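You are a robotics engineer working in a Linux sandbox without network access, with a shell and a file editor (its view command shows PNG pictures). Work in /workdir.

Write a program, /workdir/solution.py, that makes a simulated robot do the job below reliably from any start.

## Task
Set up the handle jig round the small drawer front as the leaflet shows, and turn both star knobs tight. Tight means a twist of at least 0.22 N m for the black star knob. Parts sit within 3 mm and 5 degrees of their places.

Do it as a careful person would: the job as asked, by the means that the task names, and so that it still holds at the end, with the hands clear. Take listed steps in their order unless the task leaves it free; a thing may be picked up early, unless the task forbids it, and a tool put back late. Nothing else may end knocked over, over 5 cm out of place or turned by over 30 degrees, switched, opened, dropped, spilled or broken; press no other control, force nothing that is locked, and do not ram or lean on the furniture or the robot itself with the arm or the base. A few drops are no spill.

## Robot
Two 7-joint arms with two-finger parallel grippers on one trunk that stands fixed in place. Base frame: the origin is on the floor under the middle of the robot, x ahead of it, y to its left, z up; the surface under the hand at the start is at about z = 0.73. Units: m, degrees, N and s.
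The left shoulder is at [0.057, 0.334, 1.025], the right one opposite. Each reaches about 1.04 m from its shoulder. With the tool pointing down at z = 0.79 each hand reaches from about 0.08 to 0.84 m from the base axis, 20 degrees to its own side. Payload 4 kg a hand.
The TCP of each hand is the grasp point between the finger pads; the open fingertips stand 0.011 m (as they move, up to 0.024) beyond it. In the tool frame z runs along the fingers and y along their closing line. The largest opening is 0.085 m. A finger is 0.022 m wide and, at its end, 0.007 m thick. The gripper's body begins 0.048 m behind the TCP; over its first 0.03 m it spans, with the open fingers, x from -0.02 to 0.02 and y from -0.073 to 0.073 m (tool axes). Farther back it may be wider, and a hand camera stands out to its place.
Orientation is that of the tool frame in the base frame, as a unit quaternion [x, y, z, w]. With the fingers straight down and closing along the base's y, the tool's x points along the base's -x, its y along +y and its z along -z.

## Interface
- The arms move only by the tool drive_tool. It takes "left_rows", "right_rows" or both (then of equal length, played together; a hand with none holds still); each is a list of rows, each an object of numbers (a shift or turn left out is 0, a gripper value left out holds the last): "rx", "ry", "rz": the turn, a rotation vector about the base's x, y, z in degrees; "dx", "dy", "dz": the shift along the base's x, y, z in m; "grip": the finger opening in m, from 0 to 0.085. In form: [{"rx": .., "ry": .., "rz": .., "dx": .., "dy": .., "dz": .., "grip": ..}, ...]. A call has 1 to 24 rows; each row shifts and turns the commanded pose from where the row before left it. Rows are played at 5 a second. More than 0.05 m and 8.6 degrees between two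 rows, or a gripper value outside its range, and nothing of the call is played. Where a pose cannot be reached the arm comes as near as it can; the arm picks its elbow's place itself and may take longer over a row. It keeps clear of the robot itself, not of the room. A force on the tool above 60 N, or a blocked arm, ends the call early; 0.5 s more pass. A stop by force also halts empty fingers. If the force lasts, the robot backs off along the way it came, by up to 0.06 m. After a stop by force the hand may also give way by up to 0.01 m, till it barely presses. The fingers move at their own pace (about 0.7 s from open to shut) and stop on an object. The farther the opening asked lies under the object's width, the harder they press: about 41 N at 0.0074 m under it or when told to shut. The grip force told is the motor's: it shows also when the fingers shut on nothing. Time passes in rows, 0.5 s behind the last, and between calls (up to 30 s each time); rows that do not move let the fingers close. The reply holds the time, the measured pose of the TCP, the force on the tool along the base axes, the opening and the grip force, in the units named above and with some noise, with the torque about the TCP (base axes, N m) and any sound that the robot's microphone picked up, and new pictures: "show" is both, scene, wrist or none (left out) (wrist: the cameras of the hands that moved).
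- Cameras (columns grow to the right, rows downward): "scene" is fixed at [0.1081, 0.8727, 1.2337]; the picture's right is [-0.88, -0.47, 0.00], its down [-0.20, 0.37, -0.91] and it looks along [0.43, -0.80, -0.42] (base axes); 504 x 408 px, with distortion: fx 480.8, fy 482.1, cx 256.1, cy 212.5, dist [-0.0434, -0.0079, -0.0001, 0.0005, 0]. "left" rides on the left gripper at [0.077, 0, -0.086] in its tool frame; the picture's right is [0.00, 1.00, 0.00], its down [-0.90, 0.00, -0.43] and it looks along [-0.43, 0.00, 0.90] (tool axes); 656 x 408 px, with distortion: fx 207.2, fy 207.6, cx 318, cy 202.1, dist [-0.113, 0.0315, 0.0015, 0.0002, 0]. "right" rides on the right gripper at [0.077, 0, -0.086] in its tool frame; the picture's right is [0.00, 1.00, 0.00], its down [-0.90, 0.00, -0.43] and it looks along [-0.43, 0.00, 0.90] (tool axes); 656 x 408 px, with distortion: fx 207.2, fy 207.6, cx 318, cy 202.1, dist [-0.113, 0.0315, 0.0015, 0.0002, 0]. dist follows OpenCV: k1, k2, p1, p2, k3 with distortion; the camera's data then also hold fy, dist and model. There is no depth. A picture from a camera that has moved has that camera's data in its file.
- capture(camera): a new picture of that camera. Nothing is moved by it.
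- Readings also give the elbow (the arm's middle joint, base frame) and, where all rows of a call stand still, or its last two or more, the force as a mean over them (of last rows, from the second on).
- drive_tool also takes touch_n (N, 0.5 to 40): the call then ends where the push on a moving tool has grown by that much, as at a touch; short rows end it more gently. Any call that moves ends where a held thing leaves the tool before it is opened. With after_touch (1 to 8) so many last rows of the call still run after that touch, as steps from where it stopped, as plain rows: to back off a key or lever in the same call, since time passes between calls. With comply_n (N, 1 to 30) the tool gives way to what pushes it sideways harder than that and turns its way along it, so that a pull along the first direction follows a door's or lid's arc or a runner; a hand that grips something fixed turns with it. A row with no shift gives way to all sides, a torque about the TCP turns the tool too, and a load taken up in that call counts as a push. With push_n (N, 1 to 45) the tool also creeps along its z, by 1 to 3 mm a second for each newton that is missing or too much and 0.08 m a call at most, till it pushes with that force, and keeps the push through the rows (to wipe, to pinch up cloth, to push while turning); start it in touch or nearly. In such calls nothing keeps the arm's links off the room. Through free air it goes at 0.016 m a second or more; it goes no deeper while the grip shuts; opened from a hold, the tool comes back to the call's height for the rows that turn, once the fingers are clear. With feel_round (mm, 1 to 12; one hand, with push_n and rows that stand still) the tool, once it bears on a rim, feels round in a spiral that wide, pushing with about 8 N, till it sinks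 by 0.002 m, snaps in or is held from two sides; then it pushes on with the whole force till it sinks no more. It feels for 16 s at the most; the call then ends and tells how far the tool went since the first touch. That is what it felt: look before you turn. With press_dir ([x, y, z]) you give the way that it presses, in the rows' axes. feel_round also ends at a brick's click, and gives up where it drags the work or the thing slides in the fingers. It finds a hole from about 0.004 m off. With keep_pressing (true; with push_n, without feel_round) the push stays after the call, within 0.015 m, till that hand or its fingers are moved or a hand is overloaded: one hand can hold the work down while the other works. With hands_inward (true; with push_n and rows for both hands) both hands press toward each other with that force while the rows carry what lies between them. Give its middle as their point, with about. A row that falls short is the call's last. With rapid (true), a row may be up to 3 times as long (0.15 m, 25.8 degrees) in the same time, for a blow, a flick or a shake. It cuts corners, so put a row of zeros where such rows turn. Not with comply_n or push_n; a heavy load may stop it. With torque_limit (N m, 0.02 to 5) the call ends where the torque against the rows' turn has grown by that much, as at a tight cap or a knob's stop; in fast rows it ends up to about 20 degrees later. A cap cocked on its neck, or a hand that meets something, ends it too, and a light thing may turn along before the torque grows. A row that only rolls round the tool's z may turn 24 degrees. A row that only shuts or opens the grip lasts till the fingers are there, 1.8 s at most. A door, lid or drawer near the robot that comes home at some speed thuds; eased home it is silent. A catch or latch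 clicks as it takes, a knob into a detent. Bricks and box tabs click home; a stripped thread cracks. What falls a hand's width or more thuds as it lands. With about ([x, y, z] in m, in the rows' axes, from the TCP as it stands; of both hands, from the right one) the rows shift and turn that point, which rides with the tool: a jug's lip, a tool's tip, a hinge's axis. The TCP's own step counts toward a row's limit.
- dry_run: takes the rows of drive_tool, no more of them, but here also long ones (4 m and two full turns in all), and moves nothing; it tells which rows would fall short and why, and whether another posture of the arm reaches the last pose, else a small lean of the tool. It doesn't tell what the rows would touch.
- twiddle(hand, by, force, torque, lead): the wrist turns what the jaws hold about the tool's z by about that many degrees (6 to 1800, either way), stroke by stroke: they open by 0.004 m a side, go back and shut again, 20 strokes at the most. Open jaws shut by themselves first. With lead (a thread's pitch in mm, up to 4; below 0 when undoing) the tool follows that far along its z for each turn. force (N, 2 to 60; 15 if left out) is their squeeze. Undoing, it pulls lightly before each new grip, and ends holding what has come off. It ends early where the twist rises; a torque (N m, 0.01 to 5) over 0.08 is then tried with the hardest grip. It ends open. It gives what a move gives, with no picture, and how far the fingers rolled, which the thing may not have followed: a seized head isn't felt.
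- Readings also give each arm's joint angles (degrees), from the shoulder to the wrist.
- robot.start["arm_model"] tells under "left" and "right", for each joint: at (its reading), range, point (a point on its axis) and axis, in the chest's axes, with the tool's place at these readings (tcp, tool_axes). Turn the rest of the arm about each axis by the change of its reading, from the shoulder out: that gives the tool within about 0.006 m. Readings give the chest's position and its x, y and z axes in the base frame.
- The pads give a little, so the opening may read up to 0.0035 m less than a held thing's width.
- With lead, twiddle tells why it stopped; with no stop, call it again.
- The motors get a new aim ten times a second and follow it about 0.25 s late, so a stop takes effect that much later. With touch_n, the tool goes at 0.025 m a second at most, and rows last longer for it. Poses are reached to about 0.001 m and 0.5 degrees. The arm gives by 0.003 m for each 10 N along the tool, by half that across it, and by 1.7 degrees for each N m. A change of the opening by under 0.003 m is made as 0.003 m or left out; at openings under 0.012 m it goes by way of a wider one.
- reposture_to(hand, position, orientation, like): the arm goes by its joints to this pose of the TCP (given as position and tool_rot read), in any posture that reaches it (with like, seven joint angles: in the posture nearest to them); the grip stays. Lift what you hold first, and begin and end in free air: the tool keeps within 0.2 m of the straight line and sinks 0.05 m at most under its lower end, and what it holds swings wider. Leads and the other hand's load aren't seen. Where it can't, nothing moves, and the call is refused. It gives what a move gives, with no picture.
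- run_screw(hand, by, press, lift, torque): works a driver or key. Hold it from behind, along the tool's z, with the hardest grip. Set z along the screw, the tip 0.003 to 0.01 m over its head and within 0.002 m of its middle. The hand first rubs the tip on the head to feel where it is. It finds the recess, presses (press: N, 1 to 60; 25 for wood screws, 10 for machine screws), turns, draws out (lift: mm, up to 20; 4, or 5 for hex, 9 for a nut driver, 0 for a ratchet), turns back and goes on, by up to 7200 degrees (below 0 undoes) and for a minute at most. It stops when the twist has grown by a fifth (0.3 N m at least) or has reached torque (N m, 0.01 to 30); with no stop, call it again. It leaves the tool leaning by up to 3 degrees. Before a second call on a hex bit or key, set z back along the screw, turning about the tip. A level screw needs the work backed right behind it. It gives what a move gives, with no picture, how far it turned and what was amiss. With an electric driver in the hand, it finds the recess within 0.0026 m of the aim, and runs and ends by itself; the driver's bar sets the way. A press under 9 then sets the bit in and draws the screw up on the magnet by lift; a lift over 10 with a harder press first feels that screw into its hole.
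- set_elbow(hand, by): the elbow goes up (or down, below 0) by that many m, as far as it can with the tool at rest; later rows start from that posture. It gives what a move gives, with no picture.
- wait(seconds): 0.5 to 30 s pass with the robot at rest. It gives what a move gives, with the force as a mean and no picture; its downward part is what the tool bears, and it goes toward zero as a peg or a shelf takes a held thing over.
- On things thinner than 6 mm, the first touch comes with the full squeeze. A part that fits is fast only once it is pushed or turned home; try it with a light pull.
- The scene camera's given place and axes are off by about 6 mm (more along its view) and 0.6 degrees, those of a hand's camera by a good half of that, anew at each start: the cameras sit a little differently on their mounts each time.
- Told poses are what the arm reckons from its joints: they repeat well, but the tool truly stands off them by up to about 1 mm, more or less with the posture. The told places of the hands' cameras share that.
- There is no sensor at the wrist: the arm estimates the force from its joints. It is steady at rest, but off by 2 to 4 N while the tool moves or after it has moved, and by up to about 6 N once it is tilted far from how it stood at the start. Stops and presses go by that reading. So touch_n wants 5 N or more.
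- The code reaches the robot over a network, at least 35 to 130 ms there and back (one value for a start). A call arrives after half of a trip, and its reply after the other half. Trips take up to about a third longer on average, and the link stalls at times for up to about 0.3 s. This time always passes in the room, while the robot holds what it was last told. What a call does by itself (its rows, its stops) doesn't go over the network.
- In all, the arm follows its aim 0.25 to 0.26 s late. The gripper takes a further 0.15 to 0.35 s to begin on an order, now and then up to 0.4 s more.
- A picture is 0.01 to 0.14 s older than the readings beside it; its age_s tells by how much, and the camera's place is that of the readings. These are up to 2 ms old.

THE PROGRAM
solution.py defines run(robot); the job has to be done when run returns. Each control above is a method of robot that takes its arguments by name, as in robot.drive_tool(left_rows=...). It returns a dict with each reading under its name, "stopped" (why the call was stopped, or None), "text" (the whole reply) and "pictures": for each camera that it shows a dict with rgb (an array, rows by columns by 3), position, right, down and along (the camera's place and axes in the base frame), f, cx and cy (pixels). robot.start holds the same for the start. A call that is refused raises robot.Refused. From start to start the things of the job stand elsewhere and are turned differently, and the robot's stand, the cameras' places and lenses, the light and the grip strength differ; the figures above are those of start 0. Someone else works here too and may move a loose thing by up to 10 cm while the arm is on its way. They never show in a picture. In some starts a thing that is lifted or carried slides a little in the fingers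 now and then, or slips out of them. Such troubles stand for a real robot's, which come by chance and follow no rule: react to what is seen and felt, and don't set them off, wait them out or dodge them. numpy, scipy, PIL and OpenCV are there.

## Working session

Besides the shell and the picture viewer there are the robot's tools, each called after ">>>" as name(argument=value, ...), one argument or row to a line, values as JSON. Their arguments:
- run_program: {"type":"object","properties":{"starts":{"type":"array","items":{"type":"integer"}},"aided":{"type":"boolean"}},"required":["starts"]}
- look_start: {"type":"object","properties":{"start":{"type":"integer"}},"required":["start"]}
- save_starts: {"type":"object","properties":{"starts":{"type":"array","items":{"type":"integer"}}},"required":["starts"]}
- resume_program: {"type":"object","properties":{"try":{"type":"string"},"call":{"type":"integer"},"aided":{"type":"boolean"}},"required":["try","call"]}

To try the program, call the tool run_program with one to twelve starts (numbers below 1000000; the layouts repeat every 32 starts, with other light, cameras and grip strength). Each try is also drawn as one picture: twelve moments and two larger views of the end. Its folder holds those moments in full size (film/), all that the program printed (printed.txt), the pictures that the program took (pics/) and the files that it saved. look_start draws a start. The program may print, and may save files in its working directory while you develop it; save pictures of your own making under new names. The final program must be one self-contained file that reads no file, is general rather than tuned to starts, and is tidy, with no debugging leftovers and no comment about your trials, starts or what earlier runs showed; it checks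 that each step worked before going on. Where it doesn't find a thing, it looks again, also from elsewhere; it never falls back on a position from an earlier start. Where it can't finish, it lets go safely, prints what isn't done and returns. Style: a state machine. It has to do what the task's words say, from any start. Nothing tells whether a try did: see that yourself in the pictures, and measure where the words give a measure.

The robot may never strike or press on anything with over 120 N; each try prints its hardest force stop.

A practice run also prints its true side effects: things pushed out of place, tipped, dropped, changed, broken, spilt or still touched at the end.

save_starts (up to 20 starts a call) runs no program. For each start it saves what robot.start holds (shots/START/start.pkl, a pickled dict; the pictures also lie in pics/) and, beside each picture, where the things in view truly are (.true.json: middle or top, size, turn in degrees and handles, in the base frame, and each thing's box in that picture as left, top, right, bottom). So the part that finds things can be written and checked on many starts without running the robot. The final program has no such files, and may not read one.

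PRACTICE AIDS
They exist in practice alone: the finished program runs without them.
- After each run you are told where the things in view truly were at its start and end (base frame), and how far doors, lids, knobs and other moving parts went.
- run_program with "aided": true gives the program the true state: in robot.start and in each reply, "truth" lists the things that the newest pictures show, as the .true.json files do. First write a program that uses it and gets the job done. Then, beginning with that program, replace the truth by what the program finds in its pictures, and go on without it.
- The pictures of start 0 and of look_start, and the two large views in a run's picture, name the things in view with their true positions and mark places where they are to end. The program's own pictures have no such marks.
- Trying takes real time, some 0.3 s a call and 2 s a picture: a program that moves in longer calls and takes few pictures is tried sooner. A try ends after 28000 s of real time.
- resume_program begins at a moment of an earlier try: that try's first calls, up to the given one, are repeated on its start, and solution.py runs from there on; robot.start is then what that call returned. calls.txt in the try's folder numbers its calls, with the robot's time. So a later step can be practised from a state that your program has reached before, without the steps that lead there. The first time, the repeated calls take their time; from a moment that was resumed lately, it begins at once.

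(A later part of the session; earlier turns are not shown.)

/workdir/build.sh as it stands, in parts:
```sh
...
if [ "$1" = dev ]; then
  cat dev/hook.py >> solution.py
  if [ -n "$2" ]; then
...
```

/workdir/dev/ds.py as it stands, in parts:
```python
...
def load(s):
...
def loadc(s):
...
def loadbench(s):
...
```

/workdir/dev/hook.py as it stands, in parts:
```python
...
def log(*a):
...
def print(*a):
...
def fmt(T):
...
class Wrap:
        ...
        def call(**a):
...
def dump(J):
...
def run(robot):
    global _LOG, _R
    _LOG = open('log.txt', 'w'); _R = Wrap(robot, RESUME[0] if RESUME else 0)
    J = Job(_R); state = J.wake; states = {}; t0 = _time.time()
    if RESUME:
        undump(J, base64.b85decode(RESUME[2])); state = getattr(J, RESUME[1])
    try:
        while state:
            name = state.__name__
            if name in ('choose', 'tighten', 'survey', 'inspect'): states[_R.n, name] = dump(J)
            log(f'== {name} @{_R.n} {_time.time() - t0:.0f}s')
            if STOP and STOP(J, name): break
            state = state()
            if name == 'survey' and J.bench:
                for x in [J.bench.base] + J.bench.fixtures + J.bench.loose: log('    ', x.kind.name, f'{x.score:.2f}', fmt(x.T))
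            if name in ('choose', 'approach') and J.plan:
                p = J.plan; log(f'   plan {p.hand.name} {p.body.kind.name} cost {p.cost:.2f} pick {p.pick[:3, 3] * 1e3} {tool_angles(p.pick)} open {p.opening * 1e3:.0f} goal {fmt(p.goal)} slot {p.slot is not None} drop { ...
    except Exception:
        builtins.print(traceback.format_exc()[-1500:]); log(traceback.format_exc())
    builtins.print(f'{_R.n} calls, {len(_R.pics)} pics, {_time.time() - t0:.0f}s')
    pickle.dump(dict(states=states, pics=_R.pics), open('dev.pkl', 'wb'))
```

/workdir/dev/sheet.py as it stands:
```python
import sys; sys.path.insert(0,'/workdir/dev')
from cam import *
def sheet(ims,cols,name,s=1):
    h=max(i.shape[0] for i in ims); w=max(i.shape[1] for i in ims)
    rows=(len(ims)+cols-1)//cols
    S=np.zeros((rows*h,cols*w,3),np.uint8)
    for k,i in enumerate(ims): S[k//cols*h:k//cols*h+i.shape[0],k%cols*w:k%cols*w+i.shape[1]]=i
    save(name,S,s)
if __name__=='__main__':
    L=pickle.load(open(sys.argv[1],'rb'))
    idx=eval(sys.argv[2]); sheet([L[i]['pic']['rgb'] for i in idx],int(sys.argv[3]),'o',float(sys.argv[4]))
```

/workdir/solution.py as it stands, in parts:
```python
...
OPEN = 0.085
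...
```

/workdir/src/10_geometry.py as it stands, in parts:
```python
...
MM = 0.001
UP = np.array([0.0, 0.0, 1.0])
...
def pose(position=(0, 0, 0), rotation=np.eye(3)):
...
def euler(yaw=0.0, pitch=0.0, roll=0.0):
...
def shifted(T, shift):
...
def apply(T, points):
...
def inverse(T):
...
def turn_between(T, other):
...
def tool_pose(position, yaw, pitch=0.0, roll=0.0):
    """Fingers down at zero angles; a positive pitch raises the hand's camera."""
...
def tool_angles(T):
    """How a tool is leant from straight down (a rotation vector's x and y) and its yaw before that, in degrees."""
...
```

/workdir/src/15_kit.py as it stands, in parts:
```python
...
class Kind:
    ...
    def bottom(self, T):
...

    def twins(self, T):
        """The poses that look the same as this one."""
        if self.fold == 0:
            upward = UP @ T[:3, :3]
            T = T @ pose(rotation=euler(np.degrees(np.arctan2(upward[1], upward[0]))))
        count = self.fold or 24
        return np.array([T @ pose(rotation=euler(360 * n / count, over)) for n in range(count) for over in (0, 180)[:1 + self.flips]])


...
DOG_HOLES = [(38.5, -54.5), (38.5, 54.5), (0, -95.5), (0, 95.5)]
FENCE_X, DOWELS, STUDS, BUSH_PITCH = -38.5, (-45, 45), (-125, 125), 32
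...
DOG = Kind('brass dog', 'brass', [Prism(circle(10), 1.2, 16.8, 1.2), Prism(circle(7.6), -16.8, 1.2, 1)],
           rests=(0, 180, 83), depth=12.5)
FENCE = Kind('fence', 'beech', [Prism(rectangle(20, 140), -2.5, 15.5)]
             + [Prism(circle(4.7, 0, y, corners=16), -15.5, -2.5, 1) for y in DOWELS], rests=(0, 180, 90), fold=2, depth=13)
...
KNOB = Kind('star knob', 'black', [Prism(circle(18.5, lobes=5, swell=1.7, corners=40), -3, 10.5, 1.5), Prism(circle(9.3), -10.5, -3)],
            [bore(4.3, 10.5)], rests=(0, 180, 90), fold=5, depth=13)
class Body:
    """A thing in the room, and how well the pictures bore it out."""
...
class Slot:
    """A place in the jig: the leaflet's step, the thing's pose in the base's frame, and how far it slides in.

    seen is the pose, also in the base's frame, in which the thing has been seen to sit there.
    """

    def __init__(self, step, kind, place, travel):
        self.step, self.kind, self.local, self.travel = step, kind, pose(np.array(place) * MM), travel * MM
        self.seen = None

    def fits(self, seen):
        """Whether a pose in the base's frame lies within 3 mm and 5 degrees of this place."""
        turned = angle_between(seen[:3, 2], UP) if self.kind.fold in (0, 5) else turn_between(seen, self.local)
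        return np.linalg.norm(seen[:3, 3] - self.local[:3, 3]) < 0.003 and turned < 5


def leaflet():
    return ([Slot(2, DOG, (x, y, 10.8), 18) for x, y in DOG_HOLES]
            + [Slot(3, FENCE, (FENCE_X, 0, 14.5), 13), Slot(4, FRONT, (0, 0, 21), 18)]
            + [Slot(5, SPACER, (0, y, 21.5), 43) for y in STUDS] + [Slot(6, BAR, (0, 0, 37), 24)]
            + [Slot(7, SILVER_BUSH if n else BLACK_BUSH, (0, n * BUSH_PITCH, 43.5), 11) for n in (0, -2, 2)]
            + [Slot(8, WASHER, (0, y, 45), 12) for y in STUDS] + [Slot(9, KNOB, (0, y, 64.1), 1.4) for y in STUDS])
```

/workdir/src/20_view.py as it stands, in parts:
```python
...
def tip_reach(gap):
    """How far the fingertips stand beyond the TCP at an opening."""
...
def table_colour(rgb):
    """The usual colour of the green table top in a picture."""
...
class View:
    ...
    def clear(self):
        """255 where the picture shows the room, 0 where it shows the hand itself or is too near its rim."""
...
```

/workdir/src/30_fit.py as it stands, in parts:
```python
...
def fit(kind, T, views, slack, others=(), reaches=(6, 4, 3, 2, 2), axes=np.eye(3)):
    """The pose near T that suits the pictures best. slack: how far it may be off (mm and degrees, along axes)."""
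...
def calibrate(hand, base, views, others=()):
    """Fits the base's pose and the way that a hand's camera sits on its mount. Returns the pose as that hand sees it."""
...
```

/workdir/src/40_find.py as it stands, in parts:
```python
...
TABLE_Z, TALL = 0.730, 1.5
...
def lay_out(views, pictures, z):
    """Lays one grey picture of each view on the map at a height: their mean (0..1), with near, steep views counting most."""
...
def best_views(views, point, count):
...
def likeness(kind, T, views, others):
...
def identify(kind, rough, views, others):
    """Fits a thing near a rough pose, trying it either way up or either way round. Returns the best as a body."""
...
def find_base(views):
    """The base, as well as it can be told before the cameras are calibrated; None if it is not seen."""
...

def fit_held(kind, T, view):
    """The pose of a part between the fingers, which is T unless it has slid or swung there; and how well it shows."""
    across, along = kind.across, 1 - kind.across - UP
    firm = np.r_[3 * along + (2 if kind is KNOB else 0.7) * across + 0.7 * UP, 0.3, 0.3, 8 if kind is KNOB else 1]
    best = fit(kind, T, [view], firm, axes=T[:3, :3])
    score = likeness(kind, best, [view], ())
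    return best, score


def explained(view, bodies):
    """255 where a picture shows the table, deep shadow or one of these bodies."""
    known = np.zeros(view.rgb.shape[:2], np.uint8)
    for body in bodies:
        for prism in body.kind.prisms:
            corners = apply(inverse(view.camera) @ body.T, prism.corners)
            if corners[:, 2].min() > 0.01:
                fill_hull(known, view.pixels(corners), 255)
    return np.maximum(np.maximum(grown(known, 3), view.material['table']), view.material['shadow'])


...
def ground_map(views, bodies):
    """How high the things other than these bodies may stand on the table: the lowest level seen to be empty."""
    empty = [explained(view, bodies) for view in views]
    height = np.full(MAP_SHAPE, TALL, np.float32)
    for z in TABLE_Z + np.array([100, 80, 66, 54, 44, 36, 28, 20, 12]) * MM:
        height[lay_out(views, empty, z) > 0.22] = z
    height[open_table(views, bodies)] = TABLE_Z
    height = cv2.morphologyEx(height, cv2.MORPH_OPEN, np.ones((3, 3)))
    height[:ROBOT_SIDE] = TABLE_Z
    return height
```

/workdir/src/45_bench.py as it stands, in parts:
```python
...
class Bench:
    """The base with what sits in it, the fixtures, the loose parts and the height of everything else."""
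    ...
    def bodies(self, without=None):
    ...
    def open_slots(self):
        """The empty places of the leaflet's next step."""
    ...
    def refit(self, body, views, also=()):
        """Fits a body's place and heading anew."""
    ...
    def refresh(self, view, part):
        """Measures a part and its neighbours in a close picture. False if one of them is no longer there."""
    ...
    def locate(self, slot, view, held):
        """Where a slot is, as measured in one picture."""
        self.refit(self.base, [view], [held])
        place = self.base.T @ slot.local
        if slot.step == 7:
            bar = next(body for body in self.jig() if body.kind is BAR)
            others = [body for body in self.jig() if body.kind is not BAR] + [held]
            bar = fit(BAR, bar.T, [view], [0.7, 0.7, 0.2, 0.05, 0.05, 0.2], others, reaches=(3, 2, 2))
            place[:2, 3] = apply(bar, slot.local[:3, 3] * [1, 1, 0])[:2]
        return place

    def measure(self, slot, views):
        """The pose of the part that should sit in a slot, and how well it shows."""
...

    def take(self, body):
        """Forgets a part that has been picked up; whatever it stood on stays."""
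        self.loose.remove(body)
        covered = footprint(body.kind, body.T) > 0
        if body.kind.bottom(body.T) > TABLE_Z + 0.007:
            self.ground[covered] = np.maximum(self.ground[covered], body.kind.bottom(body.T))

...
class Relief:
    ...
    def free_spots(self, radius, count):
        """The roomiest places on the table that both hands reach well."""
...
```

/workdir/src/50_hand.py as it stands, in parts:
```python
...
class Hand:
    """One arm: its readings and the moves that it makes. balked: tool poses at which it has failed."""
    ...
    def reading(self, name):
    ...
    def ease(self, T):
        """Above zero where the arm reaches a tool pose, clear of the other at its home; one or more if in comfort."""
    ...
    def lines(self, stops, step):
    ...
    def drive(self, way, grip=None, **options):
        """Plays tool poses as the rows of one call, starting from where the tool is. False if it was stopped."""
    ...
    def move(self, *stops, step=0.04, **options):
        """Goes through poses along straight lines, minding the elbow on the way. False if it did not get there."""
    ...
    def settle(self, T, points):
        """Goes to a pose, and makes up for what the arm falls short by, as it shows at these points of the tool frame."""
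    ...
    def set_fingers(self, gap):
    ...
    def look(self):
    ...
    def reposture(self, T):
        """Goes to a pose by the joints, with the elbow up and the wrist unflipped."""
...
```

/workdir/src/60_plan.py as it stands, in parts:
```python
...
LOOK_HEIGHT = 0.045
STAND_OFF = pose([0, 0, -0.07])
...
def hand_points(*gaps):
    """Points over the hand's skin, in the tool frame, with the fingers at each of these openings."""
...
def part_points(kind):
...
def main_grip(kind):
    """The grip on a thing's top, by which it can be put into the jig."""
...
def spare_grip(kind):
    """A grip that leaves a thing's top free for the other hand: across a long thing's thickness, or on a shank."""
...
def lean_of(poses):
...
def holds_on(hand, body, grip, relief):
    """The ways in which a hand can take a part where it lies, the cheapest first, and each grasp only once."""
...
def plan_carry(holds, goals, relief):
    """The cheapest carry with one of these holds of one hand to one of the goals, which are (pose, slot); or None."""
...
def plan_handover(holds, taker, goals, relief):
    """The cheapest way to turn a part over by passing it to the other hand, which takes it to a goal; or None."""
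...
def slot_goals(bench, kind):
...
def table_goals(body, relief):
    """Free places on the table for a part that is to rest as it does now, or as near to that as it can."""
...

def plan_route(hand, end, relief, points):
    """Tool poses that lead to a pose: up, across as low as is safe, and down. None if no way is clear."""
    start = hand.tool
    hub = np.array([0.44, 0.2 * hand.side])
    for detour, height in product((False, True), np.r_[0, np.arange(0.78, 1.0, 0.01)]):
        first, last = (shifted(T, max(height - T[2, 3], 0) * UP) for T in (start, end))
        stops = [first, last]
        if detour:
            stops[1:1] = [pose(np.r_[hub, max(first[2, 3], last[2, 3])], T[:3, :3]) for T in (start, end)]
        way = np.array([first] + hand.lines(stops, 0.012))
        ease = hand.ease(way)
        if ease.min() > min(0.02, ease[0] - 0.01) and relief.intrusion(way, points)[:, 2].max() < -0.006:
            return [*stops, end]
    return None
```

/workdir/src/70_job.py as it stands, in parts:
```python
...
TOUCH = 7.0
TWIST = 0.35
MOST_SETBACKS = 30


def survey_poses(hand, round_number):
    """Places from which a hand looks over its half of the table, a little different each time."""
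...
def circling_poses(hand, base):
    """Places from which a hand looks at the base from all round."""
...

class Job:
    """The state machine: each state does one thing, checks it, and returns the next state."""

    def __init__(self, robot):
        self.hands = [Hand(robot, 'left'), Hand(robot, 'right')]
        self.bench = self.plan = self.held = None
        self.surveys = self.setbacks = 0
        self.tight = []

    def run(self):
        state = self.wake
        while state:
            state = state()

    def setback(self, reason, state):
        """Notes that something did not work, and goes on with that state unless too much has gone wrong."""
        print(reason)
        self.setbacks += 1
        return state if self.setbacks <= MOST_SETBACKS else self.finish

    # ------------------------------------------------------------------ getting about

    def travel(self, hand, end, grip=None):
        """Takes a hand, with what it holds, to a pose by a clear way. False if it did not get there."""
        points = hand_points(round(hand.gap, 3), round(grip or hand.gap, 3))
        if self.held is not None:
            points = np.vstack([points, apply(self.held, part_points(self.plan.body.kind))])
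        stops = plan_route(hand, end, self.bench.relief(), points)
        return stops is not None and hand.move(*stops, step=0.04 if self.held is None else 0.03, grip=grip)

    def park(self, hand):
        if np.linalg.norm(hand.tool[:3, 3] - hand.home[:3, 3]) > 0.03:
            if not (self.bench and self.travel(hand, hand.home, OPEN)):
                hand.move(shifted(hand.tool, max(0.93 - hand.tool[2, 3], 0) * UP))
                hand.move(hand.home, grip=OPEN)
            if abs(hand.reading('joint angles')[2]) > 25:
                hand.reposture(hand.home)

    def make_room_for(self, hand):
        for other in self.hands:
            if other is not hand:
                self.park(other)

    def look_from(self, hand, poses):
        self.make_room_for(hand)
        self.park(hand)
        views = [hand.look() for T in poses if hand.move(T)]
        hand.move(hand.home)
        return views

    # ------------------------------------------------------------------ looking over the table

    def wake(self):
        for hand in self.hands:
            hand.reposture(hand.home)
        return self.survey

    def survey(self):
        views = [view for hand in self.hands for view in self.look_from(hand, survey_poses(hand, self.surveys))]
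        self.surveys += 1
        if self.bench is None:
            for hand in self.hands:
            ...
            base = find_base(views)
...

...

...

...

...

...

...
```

```bash
cd /workdir && python - <<'EOF'
p='src/70_job.py'; s=open(p).read()
head=s[:s.index('class Job:')]
body='''class Job:
    """The state machine: each state does one thing, checks it, and returns the next state.

    plan is the carry under way, and held the pose of its part in the tool frame while the fingers have it.
    """

    def __init__(self, robot):
        self.robot, self.hands = robot, [Hand(robot, 'left'), Hand(robot, 'right')]
        self.bench = self.plan = self.held = None
        self.surveys = self.setbacks = 0
        self.tight = []

    def run(self):
        state = self.wake
        while state:
            state = self.step(state)

    def step(self, state):
        try:
            return state()
        except self.robot.Refused as refusal:
            if state == self.finish:
                return self.report
            return self.setback(f'A move was refused: {refusal}', self.survey if self.held is None else self.recover, 3)

    def setback(self, reason, state, weight=1):
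        """Notes that something did not work, and goes on with that state unless too much has gone wrong."""
        print(reason)
        self.setbacks += weight
        return state if self.setbacks <= MOST_SETBACKS else self.finish

    @property
    def hand(self):
        return self.plan.hold.hand

    @property
    def kind(self):
        return self.plan.hold.body.kind

    def other(self, hand):
        return self.hands[hand is self.hands[0]]

    # ------------------------------------------------------------------ getting about

    def travel(self, hand, end, grip=None):
        """Takes a hand, with what it holds, to a pose by a clear way. False if it did not get there."""
        points = hand_points(round(hand.gap, 3), round(grip or hand.gap, 3))
        loaded = self.held is not None and hand is self.hand
        if loaded:
            points = np.vstack([points, apply(self.held, part_points(self.kind))])
        stops = plan_route(hand, end, self.bench.relief(), points)
        return stops is not None and hand.move(*stops, step=0.03 if loaded else 0.04, grip=grip)

    def park(self, hand):
        if np.linalg.norm((hand.tool - hand.home)[:3, 3]) > 0.03 and not (self.bench and self.travel(hand, hand.home, OPEN)):
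            hand.move(shifted(hand.tool, max(0.93 - hand.tool[2, 3], 0) * UP))
            hand.move(hand.home, grip=OPEN)
        if abs(hand.reading('joint angles')[2]) > 20 and hand.tool[2, 3] > 0.92:
            hand.reposture(hand.home)

    def look_from(self, hand, poses):
        for each in self.hands:
            self.park(each)
        views = [hand.look() for T in poses if hand.move(T)]
        hand.move(hand.home)
        return views

    # ------------------------------------------------------------------ looking over the table

    def wake(self):
        for hand in self.hands:
            hand.reposture(hand.home)
        return self.survey

    def survey(self):
        views = [view for hand in self.hands for view in self.look_from(hand, survey_poses(hand, self.surveys))]
        self.surveys += 1
        if self.bench is None:
            for hand in self.hands:
                hand.table_colour = np.nanmedian([table_colour(view.rgb) for view in views if view.hand is hand], axis=0)
            base = find_base(views)
            if base is None:
                return self.setback('The base is not to be seen.', self.survey, 8)
            self.bench = Bench(base)
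        for hand in self.hands:
            views += self.look_from(hand, circling_poses(hand, self.bench.base))
            if not hand.calibrated:
                self.bench.base.T = calibrate(hand, self.bench.base.T, [view for view in views if view.hand is hand])
        self.bench.refit(self.bench.base, best_views(views, self.bench.base.position, 12))
        for slot in self.bench.open_slots():
            self.bench.confirm(slot, best_views(views, apply(self.bench.base.T, slot.local[:3, 3]), 6), 0.5)
        self.bench.survey(views)
        return self.choose

    # ------------------------------------------------------------------ fetching a part

    def plans_for(self, body, hand, purpose):
        """Ways to bring a part into the jig directly or through the other hand, or to shift it to where there is room."""
        kind, relief = body.kind, self.bench.relief(without=body)
        if purpose == 'fit' and body.upright:
            yield plan_carry(holds_on(hand, body, main_grip(kind), relief), slot_goals(self.bench, kind), relief)
        for grip in {main_grip(kind), spare_grip(kind)} if purpose == 'turn' and not body.upright else ():
            yield plan_handover(holds_on(hand, body, grip, relief), self.other(hand), slot_goals(self.bench, kind), relief)
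        if purpose == 'shift':
            yield plan_carry(holds_on(hand, body, main_grip(kind), relief), table_goals(body, self.bench.relief()), relief)

    def best_plan(self, parts, hands, purposes=('fit', 'turn', 'shift')):
        for purpose in purposes:
            plans = [plan for body in parts for hand in hands for plan in self.plans_for(body, hand, purpose) if plan]
            if plans:
                return min(plans, key=cost_of)
        return None

    def choose(self):
        slots = self.bench.open_slots()
        if not slots:
            return self.tighten
        parts = [body for body in self.bench.loose if any(slot.kind is body.kind for slot in slots)]
        if not parts:
            return self.setback(f'No {slots[0].kind.name} is to be seen.', self.survey, 5)
        in_the_way = [body for body in self.bench.loose if body not in parts
                      and any(np.linalg.norm(body.position - part.position) < body.kind.radius + 0.05 for part in parts)]
        self.plan = self.best_plan(parts, self.hands) or self.best_plan(in_the_way, self.hands, ['shift'])
        if self.plan is None:
            return self.setback(f'No hand can take the {parts[0].kind.name}.', self.survey, 5)
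        return self.approach

    def balk(self, reason):
        """Gives up a try at taking a part, so that the next try goes about it in another way."""
        self.hand.balked.append(self.plan.hold.pick)
        return self.setback(reason, self.survey)

    def approach(self):
        """Goes above the part, looks at it and its neighbours, and plans anew from what is seen there."""
        hand, body = self.hand, self.plan.hold.body
        self.park(self.other(hand))
        for _ in range(3):
            above = shifted(self.plan.hold.pick, LOOK_HEIGHT * UP)
            if not self.travel(hand, above, self.plan.hold.opening):
                return self.balk(f'The way to the {body.kind.name} is not clear.')
            if not self.bench.refresh(hand.look(), body):
                return self.setback(f'Things round the {body.kind.name} are not where they were.', self.survey)
            self.plan = self.best_plan([body], [hand])
            if self.plan is None:
                return self.setback(f'The {body.kind.name} cannot be taken as planned.', self.choose)
            pick = self.plan.hold.pick
            if np.linalg.norm((pick - above)[:2, 3]) < 0.02 and turn_between(pick, above) < 35:
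                break
        return self.grasp

    def close_on(self, hold):
        """Shuts a hand's fingers. False if they do not then stand as far apart as the part is wide."""
        hold.hand.set_fingers(0)
        return -0.004 < hold.hand.gap - hold.width < 0.003

    def grasp(self):
        hold, hand, name = self.plan.hold, self.hand, self.kind.name
        above = shifted(hold.pick, LOOK_HEIGHT * UP)
        if not (self.travel(hand, above, hold.opening) and hand.settle(shifted(hold.pick, 0.025 * UP), FINGERTIPS)):
            return self.balk(f'The way to the {name} is not clear.')
        hand.move(hold.pick, step=0.004, touch_n=TOUCH)
        if hand.tool[2, 3] - hold.pick[2, 3] > 0.0025:
            hand.move(shifted(hand.tool, LOOK_HEIGHT * UP))
            return self.balk(f'The fingers met something above the {name}.')
        if not self.close_on(hold):
            hand.set_fingers(hold.opening)
            hand.move(above)
            return self.balk(f'The fingers did not close on the {name}.')
        self.bench.take(hold.body)
        self.held = inverse(hold.grasp)
        self.held[::2, 3] = (inverse(hand.tool) @ hold.pick @ self.held)[::2, 3]
        if not hand.move(shifted(hand.tool, 0.03 * UP), step=0.01) or not self.see_held(hand.look()):
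            return self.recover
        return self.carry

    def holding(self):
        return self.hand.gap > self.plan.hold.width - 0.007

    def see_held(self, view, slack=1):
        """Measures how the part sits in the fingers. False if it is not seen there."""
        T, score = fit_held(self.kind, view.tool @ self.held, view, slack)
        if score < 0.3 or not self.holding():
            return False
        self.held = inverse(view.tool) @ T
        return True

    def recover(self):
        """After a slip, or with a part that sits badly in the fingers: frees the hand and looks over the table."""
        self.hand.call('wait', seconds=1.5)
        self.free_hand()
        return self.setback(f'The {self.kind.name} was not held as it should be.', self.survey)

    def free_hand(self):
        """Puts whatever the fingers still hold down on a free part of the table."""
        hand, hold = self.hand, self.plan.hold
        if self.holding():
            tool = pose(hand.tool[:3, 3], min(hold.pick, self.plan.goal @ hold.grasp, key=lean_of)[:3, :3])
            part = tool @ self.held
            for spot in self.bench.relief().free_spots(self.kind.radius, 5):
                if self.travel(hand, shifted(tool, np.r_[spot - part[:2, 3], TABLE_Z + 0.03 - self.kind.bottom(part)])):
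                    break
            hand.move(shifted(hand.tool, (TABLE_Z - hand.tool[2, 3]) * UP), step=0.004, touch_n=TOUCH)
        hand.set_fingers(hold.width + 0.012)
        self.held = None
        hand.move(shifted(hand.tool, LOOK_HEIGHT * UP))

    # ------------------------------------------------------------------ putting it in its place

    def seat(self):
        """The tool's pose that puts the held part at its goal."""
        return self.plan.goal @ inverse(self.held)

    def carry(self):
        height = 0 if self.plan.then else 0.01 + (self.plan.slot.travel if self.plan.slot else 0)
        if not self.travel(self.hand, shifted(self.seat(), height * UP)):
            self.hand.balked.append(self.seat())
            return self.recover
        return self.hand_over if self.plan.then else self.align if self.plan.slot else self.set_down

    def hand_over(self):
        """The other hand takes the part by its top."""
        giver, given, hold = self.hand, self.plan.hold, self.plan.then.hold
        taker = hold.hand
        if not self.see_held(giver.look()):
            return self.recover
        pick = giver.tool @ self.held @ inverse(self.plan.goal) @ hold.pick
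        if self.travel(taker, pick @ STAND_OFF, hold.opening):
            taker.settle(pick @ pose([0, 0, -0.02]), FINGERTIPS)
            if taker.move(pick, step=0.004, touch_n=TOUCH) and self.holding() and self.close_on(hold):
                giver.set_fingers(given.width + 0.012)
                giver.move(giver.tool @ STAND_OFF, step=0.015)
                self.plan, self.held = self.plan.then, inverse(hold.grasp)
                self.park(giver)
                return self.carry if self.see_held(taker.look(), slack=3) else self.recover
            taker.set_fingers(hold.opening)
            taker.move(pick @ STAND_OFF)
        self.park(taker)
        return self.recover

    def set_down(self):
        """Stands the part on the table, to be taken again in another way."""
        hand, kind = self.hand, self.kind
        if not self.see_held(hand.look()):
            return self.recover
        hand.move(shifted(self.seat(), -0.004 * UP), step=0.0015, touch_n=TOUCH)
        if not self.holding():
            return self.recover
        body = identify(kind, self.plan.goal, self.let_go(), self.bench.bodies())
        if body.score < 0.4:
            return self.setback(f'The {kind.name} did not stay where it was set down.', self.survey)
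        self.bench.loose.append(body)
        return self.setback(f'The {kind.name} has been moved to where there is more room.', self.choose)

    def let_go(self):
        """Opens the fingers, lifts the hand, and returns two pictures of the place."""
        hand = self.hand
        hand.set_fingers(self.plan.hold.width + 0.007)
        self.held = None
        hand.move(shifted(hand.tool, LOOK_HEIGHT * UP), step=0.015)
        views = [hand.look()]
        aside = hand.tool[:3, 1] * [1, 1, 0]
        ways = [shifted(hand.tool, way * aside + 0.025 * UP) for way in (-0.05, 0.05)]
        if self.travel(hand, max(ways, key=hand.ease), OPEN):
            views.append(hand.look())
        return views

    def align(self):
        """Measures the part and its place in one picture, and brings the one above the other."""
        hand, slot = self.hand, self.plan.slot
        for _ in range(3):
            view = hand.look()
            if not self.see_held(view):
                return self.recover
            place = self.bench.locate(slot, view, Body(slot.kind, view.tool @ self.held))
            self.plan.goal = min(slot.kind.twins(place, like=self.plan.goal), key=lambda T: turn_between(T, self.plan.goal))
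            hover = shifted(self.seat(), (slot.travel + 0.008) * UP)
            if np.linalg.norm((hover - view.tool)[:2, 3]) < 0.003 and turn_between(hover, view.tool) < 2:
                break
            hand.move(hover)
        return self.insert

    def insert(self):
        hand, slot, seat = self.hand, self.plan.slot, self.seat()

        def left_to_go():
            return hand.tool[2, 3] - seat[2, 3]

        ends = np.outer([-0.43, 0.43] if slot.kind.long else [0], [0, slot.kind.size[1], 0]) - slot.kind.size[2] / 2 * UP
        hand.settle(shifted(seat, (slot.travel + 0.004) * UP), apply(self.held, ends))
        hand.move(shifted(seat, -0.004 * UP), step=0.002, touch_n=TOUCH)
        slack = self.plan.drop + 0.004
        if left_to_go() > slack and self.holding():
            hand.drive([hand.tool] * 2, push_n=12, feel_round=5, press_dir=[0, 0, -1])
        if not self.holding():
            return self.recover
        if left_to_go() < slack and (slot.kind is not KNOB or self.thread_holds()):
            return self.release
        hand.move(pose(np.r_[hand.tool[:2, 3], seat[2, 3] + slot.travel + 0.01], hand.tool[:3, :3]), step=0.01)
        self.plan.misses += 1
        return self.setback(f'The {slot.kind.name} did not go in.', self.align if self.plan.misses < 3 else self.recover)

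    def thread_holds(self):
        """Tries with a light pull whether a knob has taken its stud's thread."""
        hand = self.hand
        start = hand.tool
        hand.move(shifted(start, 0.009 * UP), step=0.001, touch_n=16)
        caught = hand.tool[2, 3] - start[2, 3] < 0.003
        if caught:
            hand.move(shifted(hand.tool, -0.002 * UP))
        return caught

    def release(self):
        views = self.let_go()
        self.bench.refit(self.bench.base, views)
        if not self.bench.confirm(self.plan.slot, views, 0.3):
            return self.setback(f'The {self.kind.name} is not seen to sit in its place.', self.survey)
        return self.choose

    # ------------------------------------------------------------------ the knobs, and the end

    def tighten(self):
        slack = [slot for slot in self.bench.slots if slot.kind is KNOB and slot not in self.tight]
        if not slack:
            return self.finish
        slot = slack[0]
        knob = self.bench.base.T @ slot.seen
        grip = knob[:3, 3] + (KNOB.size[2] / 2 - KNOB.depth + tip_reach(KNOB.width)) * UP
        hand = max(self.hands, key=lambda hand: hand.ease(tool_pose(grip, 180)))
        self.park(self.other(hand))
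        if not self.travel(hand, tool_pose(grip + LOOK_HEIGHT * UP, 180), KNOB.width + 0.016):
            return self.setback('The way to a knob is not clear.', self.tighten)
        self.bench.refit(self.bench.base, [hand.look()])
        grip[:2] = apply(self.bench.base.T, slot.local[:3, 3])[:2]
        hand.settle(tool_pose(grip + 0.02 * UP, 180), FINGERTIPS)
        hand.move(tool_pose(grip, 180), step=0.004, touch_n=TOUCH)
        for _ in range(6):
            hand.call('twiddle', by=900, force=15, torque=TWIST, lead=1.25)
            if 'rose to the torque' in hand.reply['text']:
                self.tight.append(slot)
                break
        hand.set_fingers(KNOB.width + 0.016)
        hand.move(shifted(hand.tool, LOOK_HEIGHT * UP), step=0.015)
        return self.tighten if slot in self.tight else self.setback('A knob did not come tight.', self.tighten)

    def finish(self):
        if self.held is not None:
            self.free_hand()
        for hand in self.hands:
            self.park(hand)
        return self.report

    def report(self):
        slots = self.bench.slots if self.bench else leaflet()
        undone = [f'the {slot.kind.name} of step {slot.step} is not in place' for slot in slots if slot.seen is None]
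        undone += ['a star knob is not tight' for slot in slots if slot.kind is KNOB and slot not in self.tight]
        print('Not done: ' + '; '.join(undone) + '.' if undone else 'The jig is set up and both knobs are tight.')


def run(robot):
    Job(robot).run()
'''
head=head.replace("MOST_SETBACKS = 30\n","MOST_SETBACKS = 30\nFINGERTIPS = np.array([[0, 0, 0.022]])\n")
open(p,'w').write(head+body)

p='src/45_bench.py'; s=open(p).read()
s=s.replace('''    def take(self, body):''','''    def confirm(self, slot, views, least_score):
        """Whether the pictures show a part sitting in a slot as it should; if so, it is noted there."""
        T, score = self.measure(slot, views)
        if score > least_score and slot.fits(inverse(self.base.T) @ T):
            slot.seen = inverse(self.base.T) @ T
        return slot.seen is not None

    def take(self, body):''')
s=s.replace("place = self.base.T @ slot.local\n","place = self.base.T @ shifted(slot.local, slot.aim)\n")
open(p,'w').write(s)

p='src/15_kit.py'; s=open(p).read()
s=s.replace('''    def twins(self, T):
        """The poses that look the same as this one."""
        if self.fold == 0:
            upward = UP @ T[:3, :3]
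            T = T @ pose(rotation=euler(np.degrees(np.arctan2(upward[1], upward[0]))))
''','''    def twins(self, T, like=None):
        """The poses that look the same as this one. Those of a round thing begin with x upward, or as in another pose."""
        if self.fold == 0:
            first = (UP if like is None else like[:3, 0]) @ T[:3, :3]
            T = T @ pose(rotation=euler(np.degrees(np.arctan2(first[1], first[0]))))
''')
s=s.replace('''    seen is the pose, also in the base's frame, in which the thing has been seen to sit there.
    """

    def __init__(self, step, kind, place, travel):
        self.step, self.kind, self.local, self.travel = step, kind, pose(np.array(place) * MM), travel * MM
        self.seen = None
''','''    aim: how far off its middle the thing is put, within its play, to leave room for the drawer front.
    seen: the pose, also in the base's frame, in which the thing has been seen to sit there.
    """

    def __init__(self, step, kind, place, travel, aim=(0, 0)):
        self.step, self.kind, self.local, self.travel = step, kind, pose(np.array(place) * MM), travel * MM
        self.aim, self.seen = np.r_[aim, 0] * MM, None
''')
s=s.replace("[Slot(2, DOG, (x, y, 10.8), 18) for x, y in DOG_HOLES]","[Slot(2, DOG, (x, y, 10.8), 18, (0.4, 0) if x else (0, np.sign(y) * 0.4)) for x, y in DOG_HOLES]")
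s=s.replace("Slot(3, FENCE, (FENCE_X, 0, 14.5), 13)","Slot(3, FENCE, (FENCE_X, 0, 14.5), 13, (-0.4, 0))")
open(p,'w').write(s)

p='src/40_find.py'; s=open(p).read()
old=s[s.index("def fit_held"):s.index("def explained")]
new='''def fit_held(kind, T, view, slack):
    """The pose of a part between the fingers, which is T unless it has slid or swung there; and how well it shows."""
    firm = np.r_[3, 2 if kind is KNOB else 0.7, 0.7 * slack, 0.3, 0.3, 8 if kind is KNOB else 1]
    best = fit(kind, T, [view], firm, axes=view.tool[:3, :3])
    score = likeness(kind, best, [view], ())
    return best, score


'''
s=s.replace(old,new); open(p,'w').write(s)

p='dev/hook.py'; s=open(p).read()
s=s.replace("state = state()","state = J.step(state)")
old=s[s.index("                p = J.plan; log"):s.index("    except Exception:\n        builtins")]
new='''                p = J.plan
                while p:
                    h = p.hold; log(f'   plan {h.hand.name} {h.body.kind.name} cost {p.cost:.2f} pick {h.pick[:3, 3] * 1e3} {tool_angles(h.pick)} open {h.width * 1e3:.0f}/{h.opening * 1e3:.0f} goal {fmt(p.goal)} slot {p.slot is not None} drop {p.drop * 1e3:.1f}'); p = p.then
'''
s=s.replace(old,new); open(p,'w').write(s)
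EOF
cat > dev/plansim.py <<'EOF'
exec(open('/workdir/dev/ds.py').read())
def settool(h,T,gap=.085): h.reply={h.name+'_position':T[:3,3],h.name+'_tool_rot':Rotation.from_matrix(T[:3,:3]).as_quat(),h.name+'_finger_gap':gap}
def simplan(J,b):
    p=J.plan; h=J.hand; k=J.kind; f=lambda r:'NONE' if r is None else ('h' if len(r)>3 else '')
    settool(J.other(h),J.other(h).home)
    r=plan_route(h,shifted(p.hold.pick,LOOK_HEIGHT*UP),b.relief(),hand_points(p.hold.opening))
    b.take(p.hold.body); settool(h,shifted(p.hold.pick,.03*UP)); txt=f"{k.name.split()[-1][:4]}:{h.name[0]}{lean_of(p.hold.pick):.0f}{f(r)}"
    if p.then:
        seat=p.goal@p.hold.grasp; r=plan_route(h,seat,b.relief(),np.vstack([hand_points(p.hold.width),apply(inverse(p.hold.grasp),part_points(k))])); settool(h,seat@STAND_OFF)
        r3=plan_route(h,h.home,b.relief(),hand_points(.085)); settool(h,h.home)
        txt+=f" w{p.hold.width*1e3:.0f} meet{(p.goal[:3,3]*1e3).astype(int)} {lean_of(seat):.0f}{f(r)}{f(r3)}"; p=p.then; h=p.hold.hand
        r=plan_route(h,p.hold.pick@STAND_OFF,b.relief(),hand_points(p.hold.opening)); settool(h,p.hold.pick); txt+=f"/{lean_of(p.hold.pick):.0f}{f(r)}"
    held=inverse(p.hold.grasp); seat=p.goal@p.hold.grasp
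    r2=plan_route(h,shifted(seat,((p.slot.travel if p.slot else 0)+.01)*UP),b.relief(),np.vstack([hand_points(k.width),apply(held,part_points(k))]))
    settool(h,shifted(seat,.07*UP))
    if p.slot: p.slot.seen=p.slot.local
    else: b.loose.append(Body(k,p.goal))
    return txt+f"{'' if p.slot else '~'} {p.cost:.1f}{' d%.0f'%(p.drop*1e3) if p.drop>0 else ''}{f(r2).upper()}"
if __name__=='__main__':
  for s in eval(sys.argv[1]):
    J=Job(Stub); J.bench=b=loadbench(s); out=[]; t0=time.time()
    for h in J.hands: settool(h,h.home)
    while b.open_slots() and len(out)<22:
        st=J.choose()
        if st!=J.approach: out.append('FAIL'); break
        out.append(simplan(J,b))
    print(s,round(time.time()-t0),' | '.join(out),flush=True)
EOF
export OMP_NUM_THREADS=1 OPENBLAS_NUM_THREADS=1; python dev/plansim.py '[2,20,5,11,12,14]' > /tmp/a.txt 2>&1 & python dev/plansim.py '[0,4,18,19,27,31]' > /tmp/b.txt 2>&1; wait; cat /tmp/a.txt /tmp/b.txt
```

```text
2 10 dog:l0 0.2 | dog:l8 0.3 | dog:l7 0.4 | dog:l0 0.7 | fenc:r0 0.3 | fron:r0 1.4 d7 | bloc:l0 0.3 | bloc:r0 0.3 | bar:l7 0.6 | bush:l8h 0.4H | bush:l0 1.8 | bush:l45 w13 meet[500 -28 865] 75/60 7.0 | wash:l0 0.5 d2 | wash:l0h 0.8 d2H | knob:r0 0.1 | knob:r15h 1.0H
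20 8 dog:l0 0.2 | dog:l0 0.4 | dog:l30 3.2H | dog:l7 w15 meet[420 -22 854] 45/45 1.5 | fenc:r0 0.6 | fron:r0 1.4 d7 | bloc:r15 1.4 | bloc:r30h 3.2H | bar:l0 0.2 | bush:l0 0.4 | bush:l0 0.4 | bush:l23NONE~ 3.1NONE | bush:l15 w13 meet[486 -22 861] 60NONE/45 1.2 | wash:l0 0.5 d2 | wash:l7 1.0 d3 | knob:r0 0.1 | knob:r0 0.3
5 9 dog:r0 0.1 | dog:l8 1.0 | dog:r0 1.2 | dog:l0~ 0.2 | dog:r7 w15 meet[488  19 854] 45/45 1.4 | fenc:r0 0.3 | fron:r0 1.6 d7 | bloc:r0 0.3 | bloc:r15 1.1 | bar:l4 2.5 | bush:l0 0.2 | bush:l0 0.3 | bush:l15 w13 meet[487 -25 870] 75/92 3.3 | wash:l0 0.5 d2 | wash:l0 0.6 d2 | knob:r0 0.2 | knob:l7 0.8
11 9 dog:l0 0.1 | dog:l0 0.1 | dog:l0 0.2 | dog:l8 0.8 | fenc:r24 5.0H | fron:r0 1.5 d7 | bloc:r0 0.4 | bloc:r15 4.2 | bar:l8NONE 1.2NONE | bush:l0 0.1 | bush:l0 0.1 | bush:r0 0.1 | wash:l0 0.9 d2 | wash:l8 1.0 d3 | knob:r0 0.1 | knob:r15 0.9
12 10 dog:r0 0.1 | dog:l0 0.2 | dog:l8 0.4 | dog:l15 1.6H | fenc:r8 3.6H | fron:r15 2.0 d2 | bloc:r0 0.3 | bloc:r0 0.9 | bar:r8 3.9 | bush:l0 0.1 | bush:r0 1.2 | bush:l0 1.2 | wash:l0h 0.5 d2 | wash:l8h 1.3 d3H | knob:r0 0.1 | knob:r0 0.3
14 7 dog:l0 0.2 | dog:l0 0.2 | dog:l8 0.4 | dog:l8 0.6 | fenc:r0 0.6 | fron:r0 1.5 d6 | bloc:r0 0.3 | bloc:r23 1.8 | bar:l16 3.1 d1 | bush:r0 0.2 | bush:l0 0.3 | bush:l15 1.5 | wash:l8 0.8 d3 | wash:l8 1.0 d3 | knob:r0 0.2 | knob:r22 1.4
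0 8 dog:l0 0.1 | dog:l0 0.2 | dog:l8 0.5 | dog:l0 0.7 | fenc:r0 0.2 | fron:r0 1.4 d7 | bloc:r8h 1.1 | bloc:r23 1.5 | bar:l7 0.3 | bush:l0 0.1 | bush:l0 0.2 | bush:l7 0.3 | wash:l0 0.5 d2 | wash:l0 0.6 d2 | knob:r0 0.1 | knob:r15h 1.2H
4 9 dog:l0 0.1 | dog:r0 0.1 | dog:r0 0.3 | dog:l15 1.7 | fenc:r0 0.2 | fron:r0 1.3 d7 | bloc:r0 0.4 | bloc:r15 1.1H | bar:l15 1.1 d1 | bush:l0 0.1 | bush:l0 1.8 | bush:r0 w13 meet[488  20 855] 45/45 2.3 | wash:l0 0.5 d2 | wash:l0 0.6 d2 | knob:r0 0.2 | knob:r7 0.5
18 8 dog:r0 0.1 | dog:l0 0.1 | dog:l0 0.4 | dog:l8 0.8 | fenc:r8 0.6 | fron:r0 1.5 d7 | bloc:r0 0.2 | bloc:r15 0.9 | bar:l23 4.4 d2 | bush:l0 0.1 | bush:r0 0.2 | bush:l23 2.5NONE | wash:l8 0.8 d3 | wash:l8 1.2 d3H | knob:r8 0.4 | knob:r30 2.8
19 9 dog:l0 0.1 | dog:r0 0.1 | dog:l0 0.3 | dog:l15 1.5 | fenc:r0 0.2 | fron:r0 1.3 d7 | bloc:r0 0.4 | bloc:r23h 1.8H | bar:l7 0.2 | bush:l15h 1.1H | bush:l0 2.1 | bush:l15 w13 meet[487 -25 856] 75/92 3.5 | wash:l0 0.5 d2 | wash:l0 0.6 d2 | knob:r0 0.2 | knob:r15 0.8
27 8 dog:l0 0.2 | dog:l0 0.2 | dog:l0 1.3 | dog:l23h 2.5H | fenc:r0 0.5 | fron:r7 1.7 d6 | bloc:r0 0.2 | bloc:r15 1.0 | bar:l8 0.3 | bush:l0 0.1 | bush:l0 0.3 | bush:l15 w13 meet[487 -25 856] 75/92 3.2 | wash:l0 0.5 d2 | wash:l0 0.6 d2 | knob:r7 0.3 | knob:r15 0.8
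31 11 dog:l0 0.1 | dog:l8 1.0 | dog:l8NONE 1.1NONE | dog:l0h 1.8H | fenc:r0 0.2 | fron:r0 1.8 d6 | bloc:r0 0.3 | bloc:r23h 1.7H | bar:r8 3.9 | bush:l0 0.5 | bush:l0 0.8 | bush:l15 w13 meet[500 -26 861] 60/45 1.2 | wash:l0h 1.2 d2H | wash:l8h 1.7 d4H | knob:r0 0.1 | knob:r0 0.3
```

```bash
cd /workdir && cat > dev/gm2.py <<'EOF'
exec(open('/workdir/dev/ds.py').read())
ims=[]
for s in eval(sys.argv[1]):
    b=loadbench(s); R=b.relief().maps[0]
    g=np.clip((R-TABLE_Z)/0.12,0,1); im=cv2.applyColorMap((g*255).astype(np.uint8),cv2.COLORMAP_TURBO)[...,::-1].copy(); im[R>1.4]=255
    im=cv2.resize(im,None,fx=.47,fy=.47,interpolation=cv2.INTER_AREA)[::-1,::-1].copy(); cv2.putText(im,str(s),(5,400),0,.7,(255,0,0),2); ims.append(im)
sheet(ims,2,'o')
EOF
python dev/gm2.py '[20,11,18,31]'
```

```text
(no output)
```

View /workdir/v/o.png

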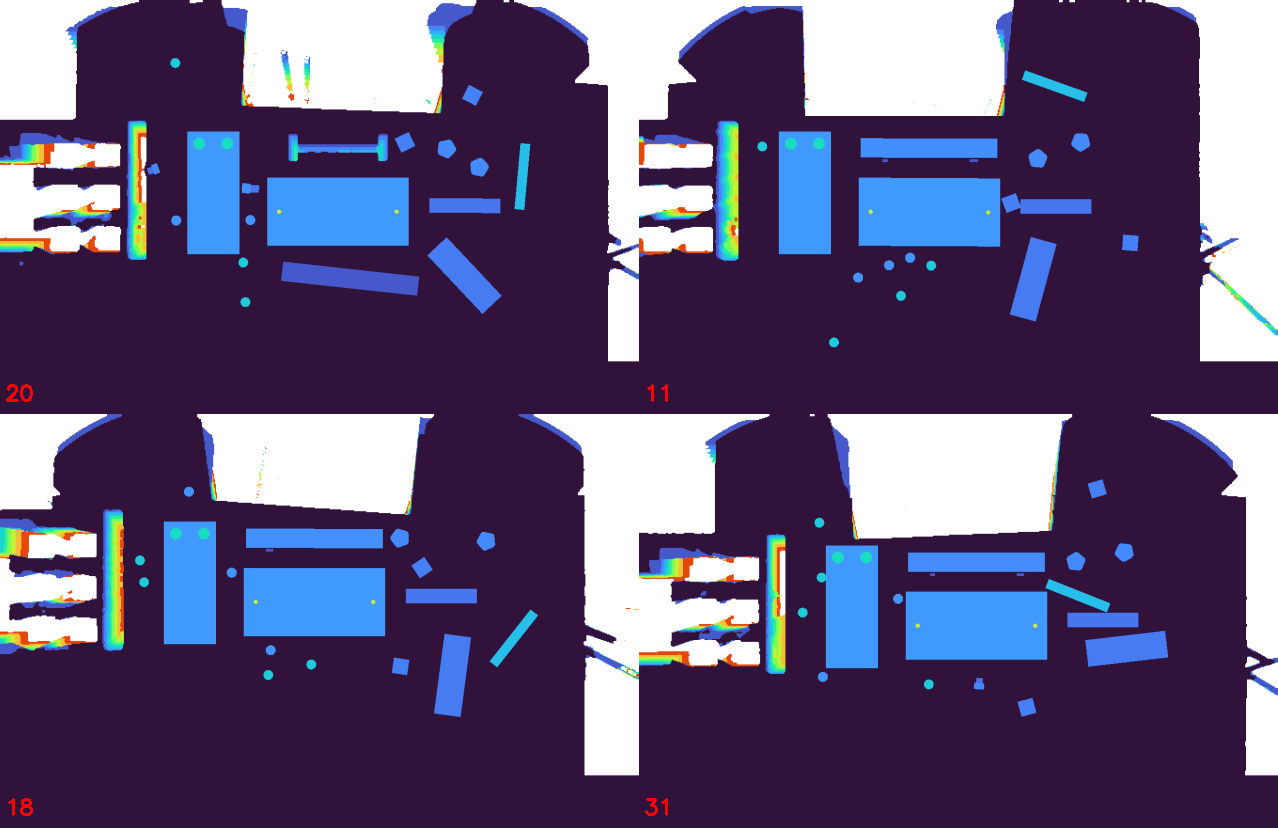

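```bash
cd /workdir && python - <<'EOF'
p='src/60_plan.py'; s=open(p).read()
old=s[s.index("def plan_route"):]
new='''def plan_route(hand, end, relief, points):
    """Tool poses that lead to a pose: up, across as low as is safe, and down. None if no way is clear."""
    start = hand.tool
    hub = np.array([0.44, 0.2 * hand.side])
    for detour, height in product(range(3), np.r_[0, np.arange(0.78, 1.0, 0.01)]):
        first, last = (shifted(T, max(height - T[2, 3], 0) * UP) for T in (start, end))
        middle = np.r_[hub, max(first[2, 3], last[2, 3])]
        stops = [first, *([], [pose(middle, T[:3, :3]) for T in (start, end)],
                          [pose(middle, start[:3, :3]), tool_pose(middle, 180), pose(middle, end[:3, :3])])[detour], last]
        way = np.array([first] + hand.lines(stops, 0.012))
        ease = hand.ease(way)
        if ease.min() > min(0.02, ease[0] - 0.01):
            intrusion = relief.intrusion(way, points)
            at_an_end = np.minimum(*(np.linalg.norm((way - T)[:, :2, 3], axis=1) for T in (start, end))) < 0.02
            if np.where(at_an_end & (intrusion[:, 2] > 0.1), intrusion[:, 0], intrusion[:, 2]).max() < -0.006:
                return [*stops, end]
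    return None
'''
s=s.replace(old,new); open(p,'w').write(s)
p='src/40_find.py'; s=open(p).read()
s=s.replace("height[lay_out(views, empty, z) > 0.22] = z","height[lay_out(views, empty, z) > 0.1] = z")
open(p,'w').write(s)
EOF
cat > dev/regm.py <<'EOF'
exec(open('/workdir/dev/ds.py').read())
for s in eval(sys.argv[1]):
    V,H,T,B=loadc(s); b=loadbench(s); g,bs=pickle.load(open(f'/workdir/dev/bench{s}.pkl','rb'))
    g=ground_map([v for v in V],b.bodies()); pickle.dump((g,bs),open(f'/workdir/dev/bench{s}.pkl','wb'))
EOF
cat dev/sv.py | head -12; export OMP_NUM_THREADS=1 OPENBLAS_NUM_THREADS=1; python dev/regm.py '[2,20,5,11,12,14]' & python dev/regm.py '[0,4,18,19,27,31]'; wait; python dev/gm2.py '[20,11,18,31]'
python dev/plansim.py '[20,5,11]' > /tmp/a.txt 2>&1 & python dev/plansim.py '[18,31]' > /tmp/b.txt 2>&1; wait; cat /tmp/a.txt /tmp/b.txt
```

```text
exec(open('/workdir/dev/ds.py').read())
ims=[]; G={}
for s in eval(sys.argv[1]):
    V,H,TT,B=loadc(s); vs=[v for v in V if v.tag in('low','high','cal')]; t0=time.time()
    base=search(BASE,1,vs,[],open_table(vs,[]))[0]
    bench=Bench(base); bench.survey(vs); out=[]
    for b in [base]+bench.fixtures+bench.loose:
        k=b.kind; tr=[t for t in TT if KINDS.get(t['name']) is k and np.linalg.norm(b.position-t['centre'])<0.005]
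        tilt=angle_between(b.T[:3,2],UP)
        ok='' if k in(BASE,RACK,STAND) else ('' if tr and (abs(tr[0]['tilt']-tilt)<10 or k.flips and abs(tr[0]['tilt']+tilt-180)<10) else '???' if tr else 'XXX')
        out.append(f"{k.name[:2]}{b.score*100:.0f}{ok}")
    print(s,len(out),' '.join(out),round(time.time()-t0),[round(b.kind.bottom(b.T)*1e3-730,1) for b in bench.fixtures])
20 10 dog:l0 0.2 | dog:l0 0.4 | dog:l30NONE 3.2NONE | dog:l7 w15 meet[420 -22 854] 45/45 1.4 | fenc:r0 0.6 | fron:r0 1.4 d7 | bloc:r15 1.4 | bloc:r30h 3.2H | bar:l0 0.2 | bush:l0 0.4 | bush:l0 0.4 | bush:l15~ 2.5 d0 | bush:l15 w13 meet[486 -22 861] 60/45 1.1 | wash:l0 0.5 d2 | wash:l7 1.0 d3 | knob:r0 0.1 | knob:r0 0.3
5 11 dog:r0 0.1 | dog:l8 1.0 | dog:r0 1.2 | dog:l0~ 0.2 | dog:r7 w15 meet[488  19 854] 45/45 1.4 | fenc:r0 0.3 | fron:r0 1.6 d7 | bloc:r0 0.3 | bloc:r15 1.1 | bar:l4 2.0 | bush:l0 0.2 | bush:l0 0.2 | bush:l15 w13 meet[487 -25 870] 75/92 3.4 | wash:l0 0.5 d2 | wash:l0 0.6 d2 | knob:r0 0.2 | knob:l7 0.8
11 9 dog:l0 0.1 | dog:l0 0.1 | dog:l0 0.2 | dog:l8 0.8 | fenc:r24 5.0H | fron:r0 1.5 d7 | bloc:r0 0.4 | bloc:r15 4.2 | bar:l8 1.2 | bush:l0 0.1 | bush:l0 0.1 | bush:r0 0.1 | wash:l0 0.5 d2 | wash:l8 1.0 d3 | knob:r0 0.1 | knob:r15 0.9
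18 10 dog:r0 0.1 | dog:l0 0.1 | dog:l0 0.4 | dog:l8 0.8 | fenc:r8 0.6 | fron:r0 1.5 d7 | bloc:r0 0.2 | bloc:r15 0.9 | bar:l17 4.3 d1 | bush:l0 0.1 | bush:r0 0.2 | bush:l23 2.5H | wash:l8 0.8 d3 | wash:l8 1.2 d3H | knob:r8 0.4 | knob:r30 2.5
31 11 dog:l0 0.1 | dog:l0 0.2 | dog:l8h 1.1H | dog:l8 1.6 | fenc:r0 0.2 | fron:r0 1.8 d6 | bloc:r0 0.3 | bloc:r23h 1.7H | bar:r8 3.6 | bush:l0 0.5 | bush:l0 0.8 | bush:l15 w13 meet[500 -26 861] 60/45 1.2 | wash:l0 0.9 d2H | wash:l8h 1.3 d3H | knob:r0 0.1 | knob:r0 0.3
```

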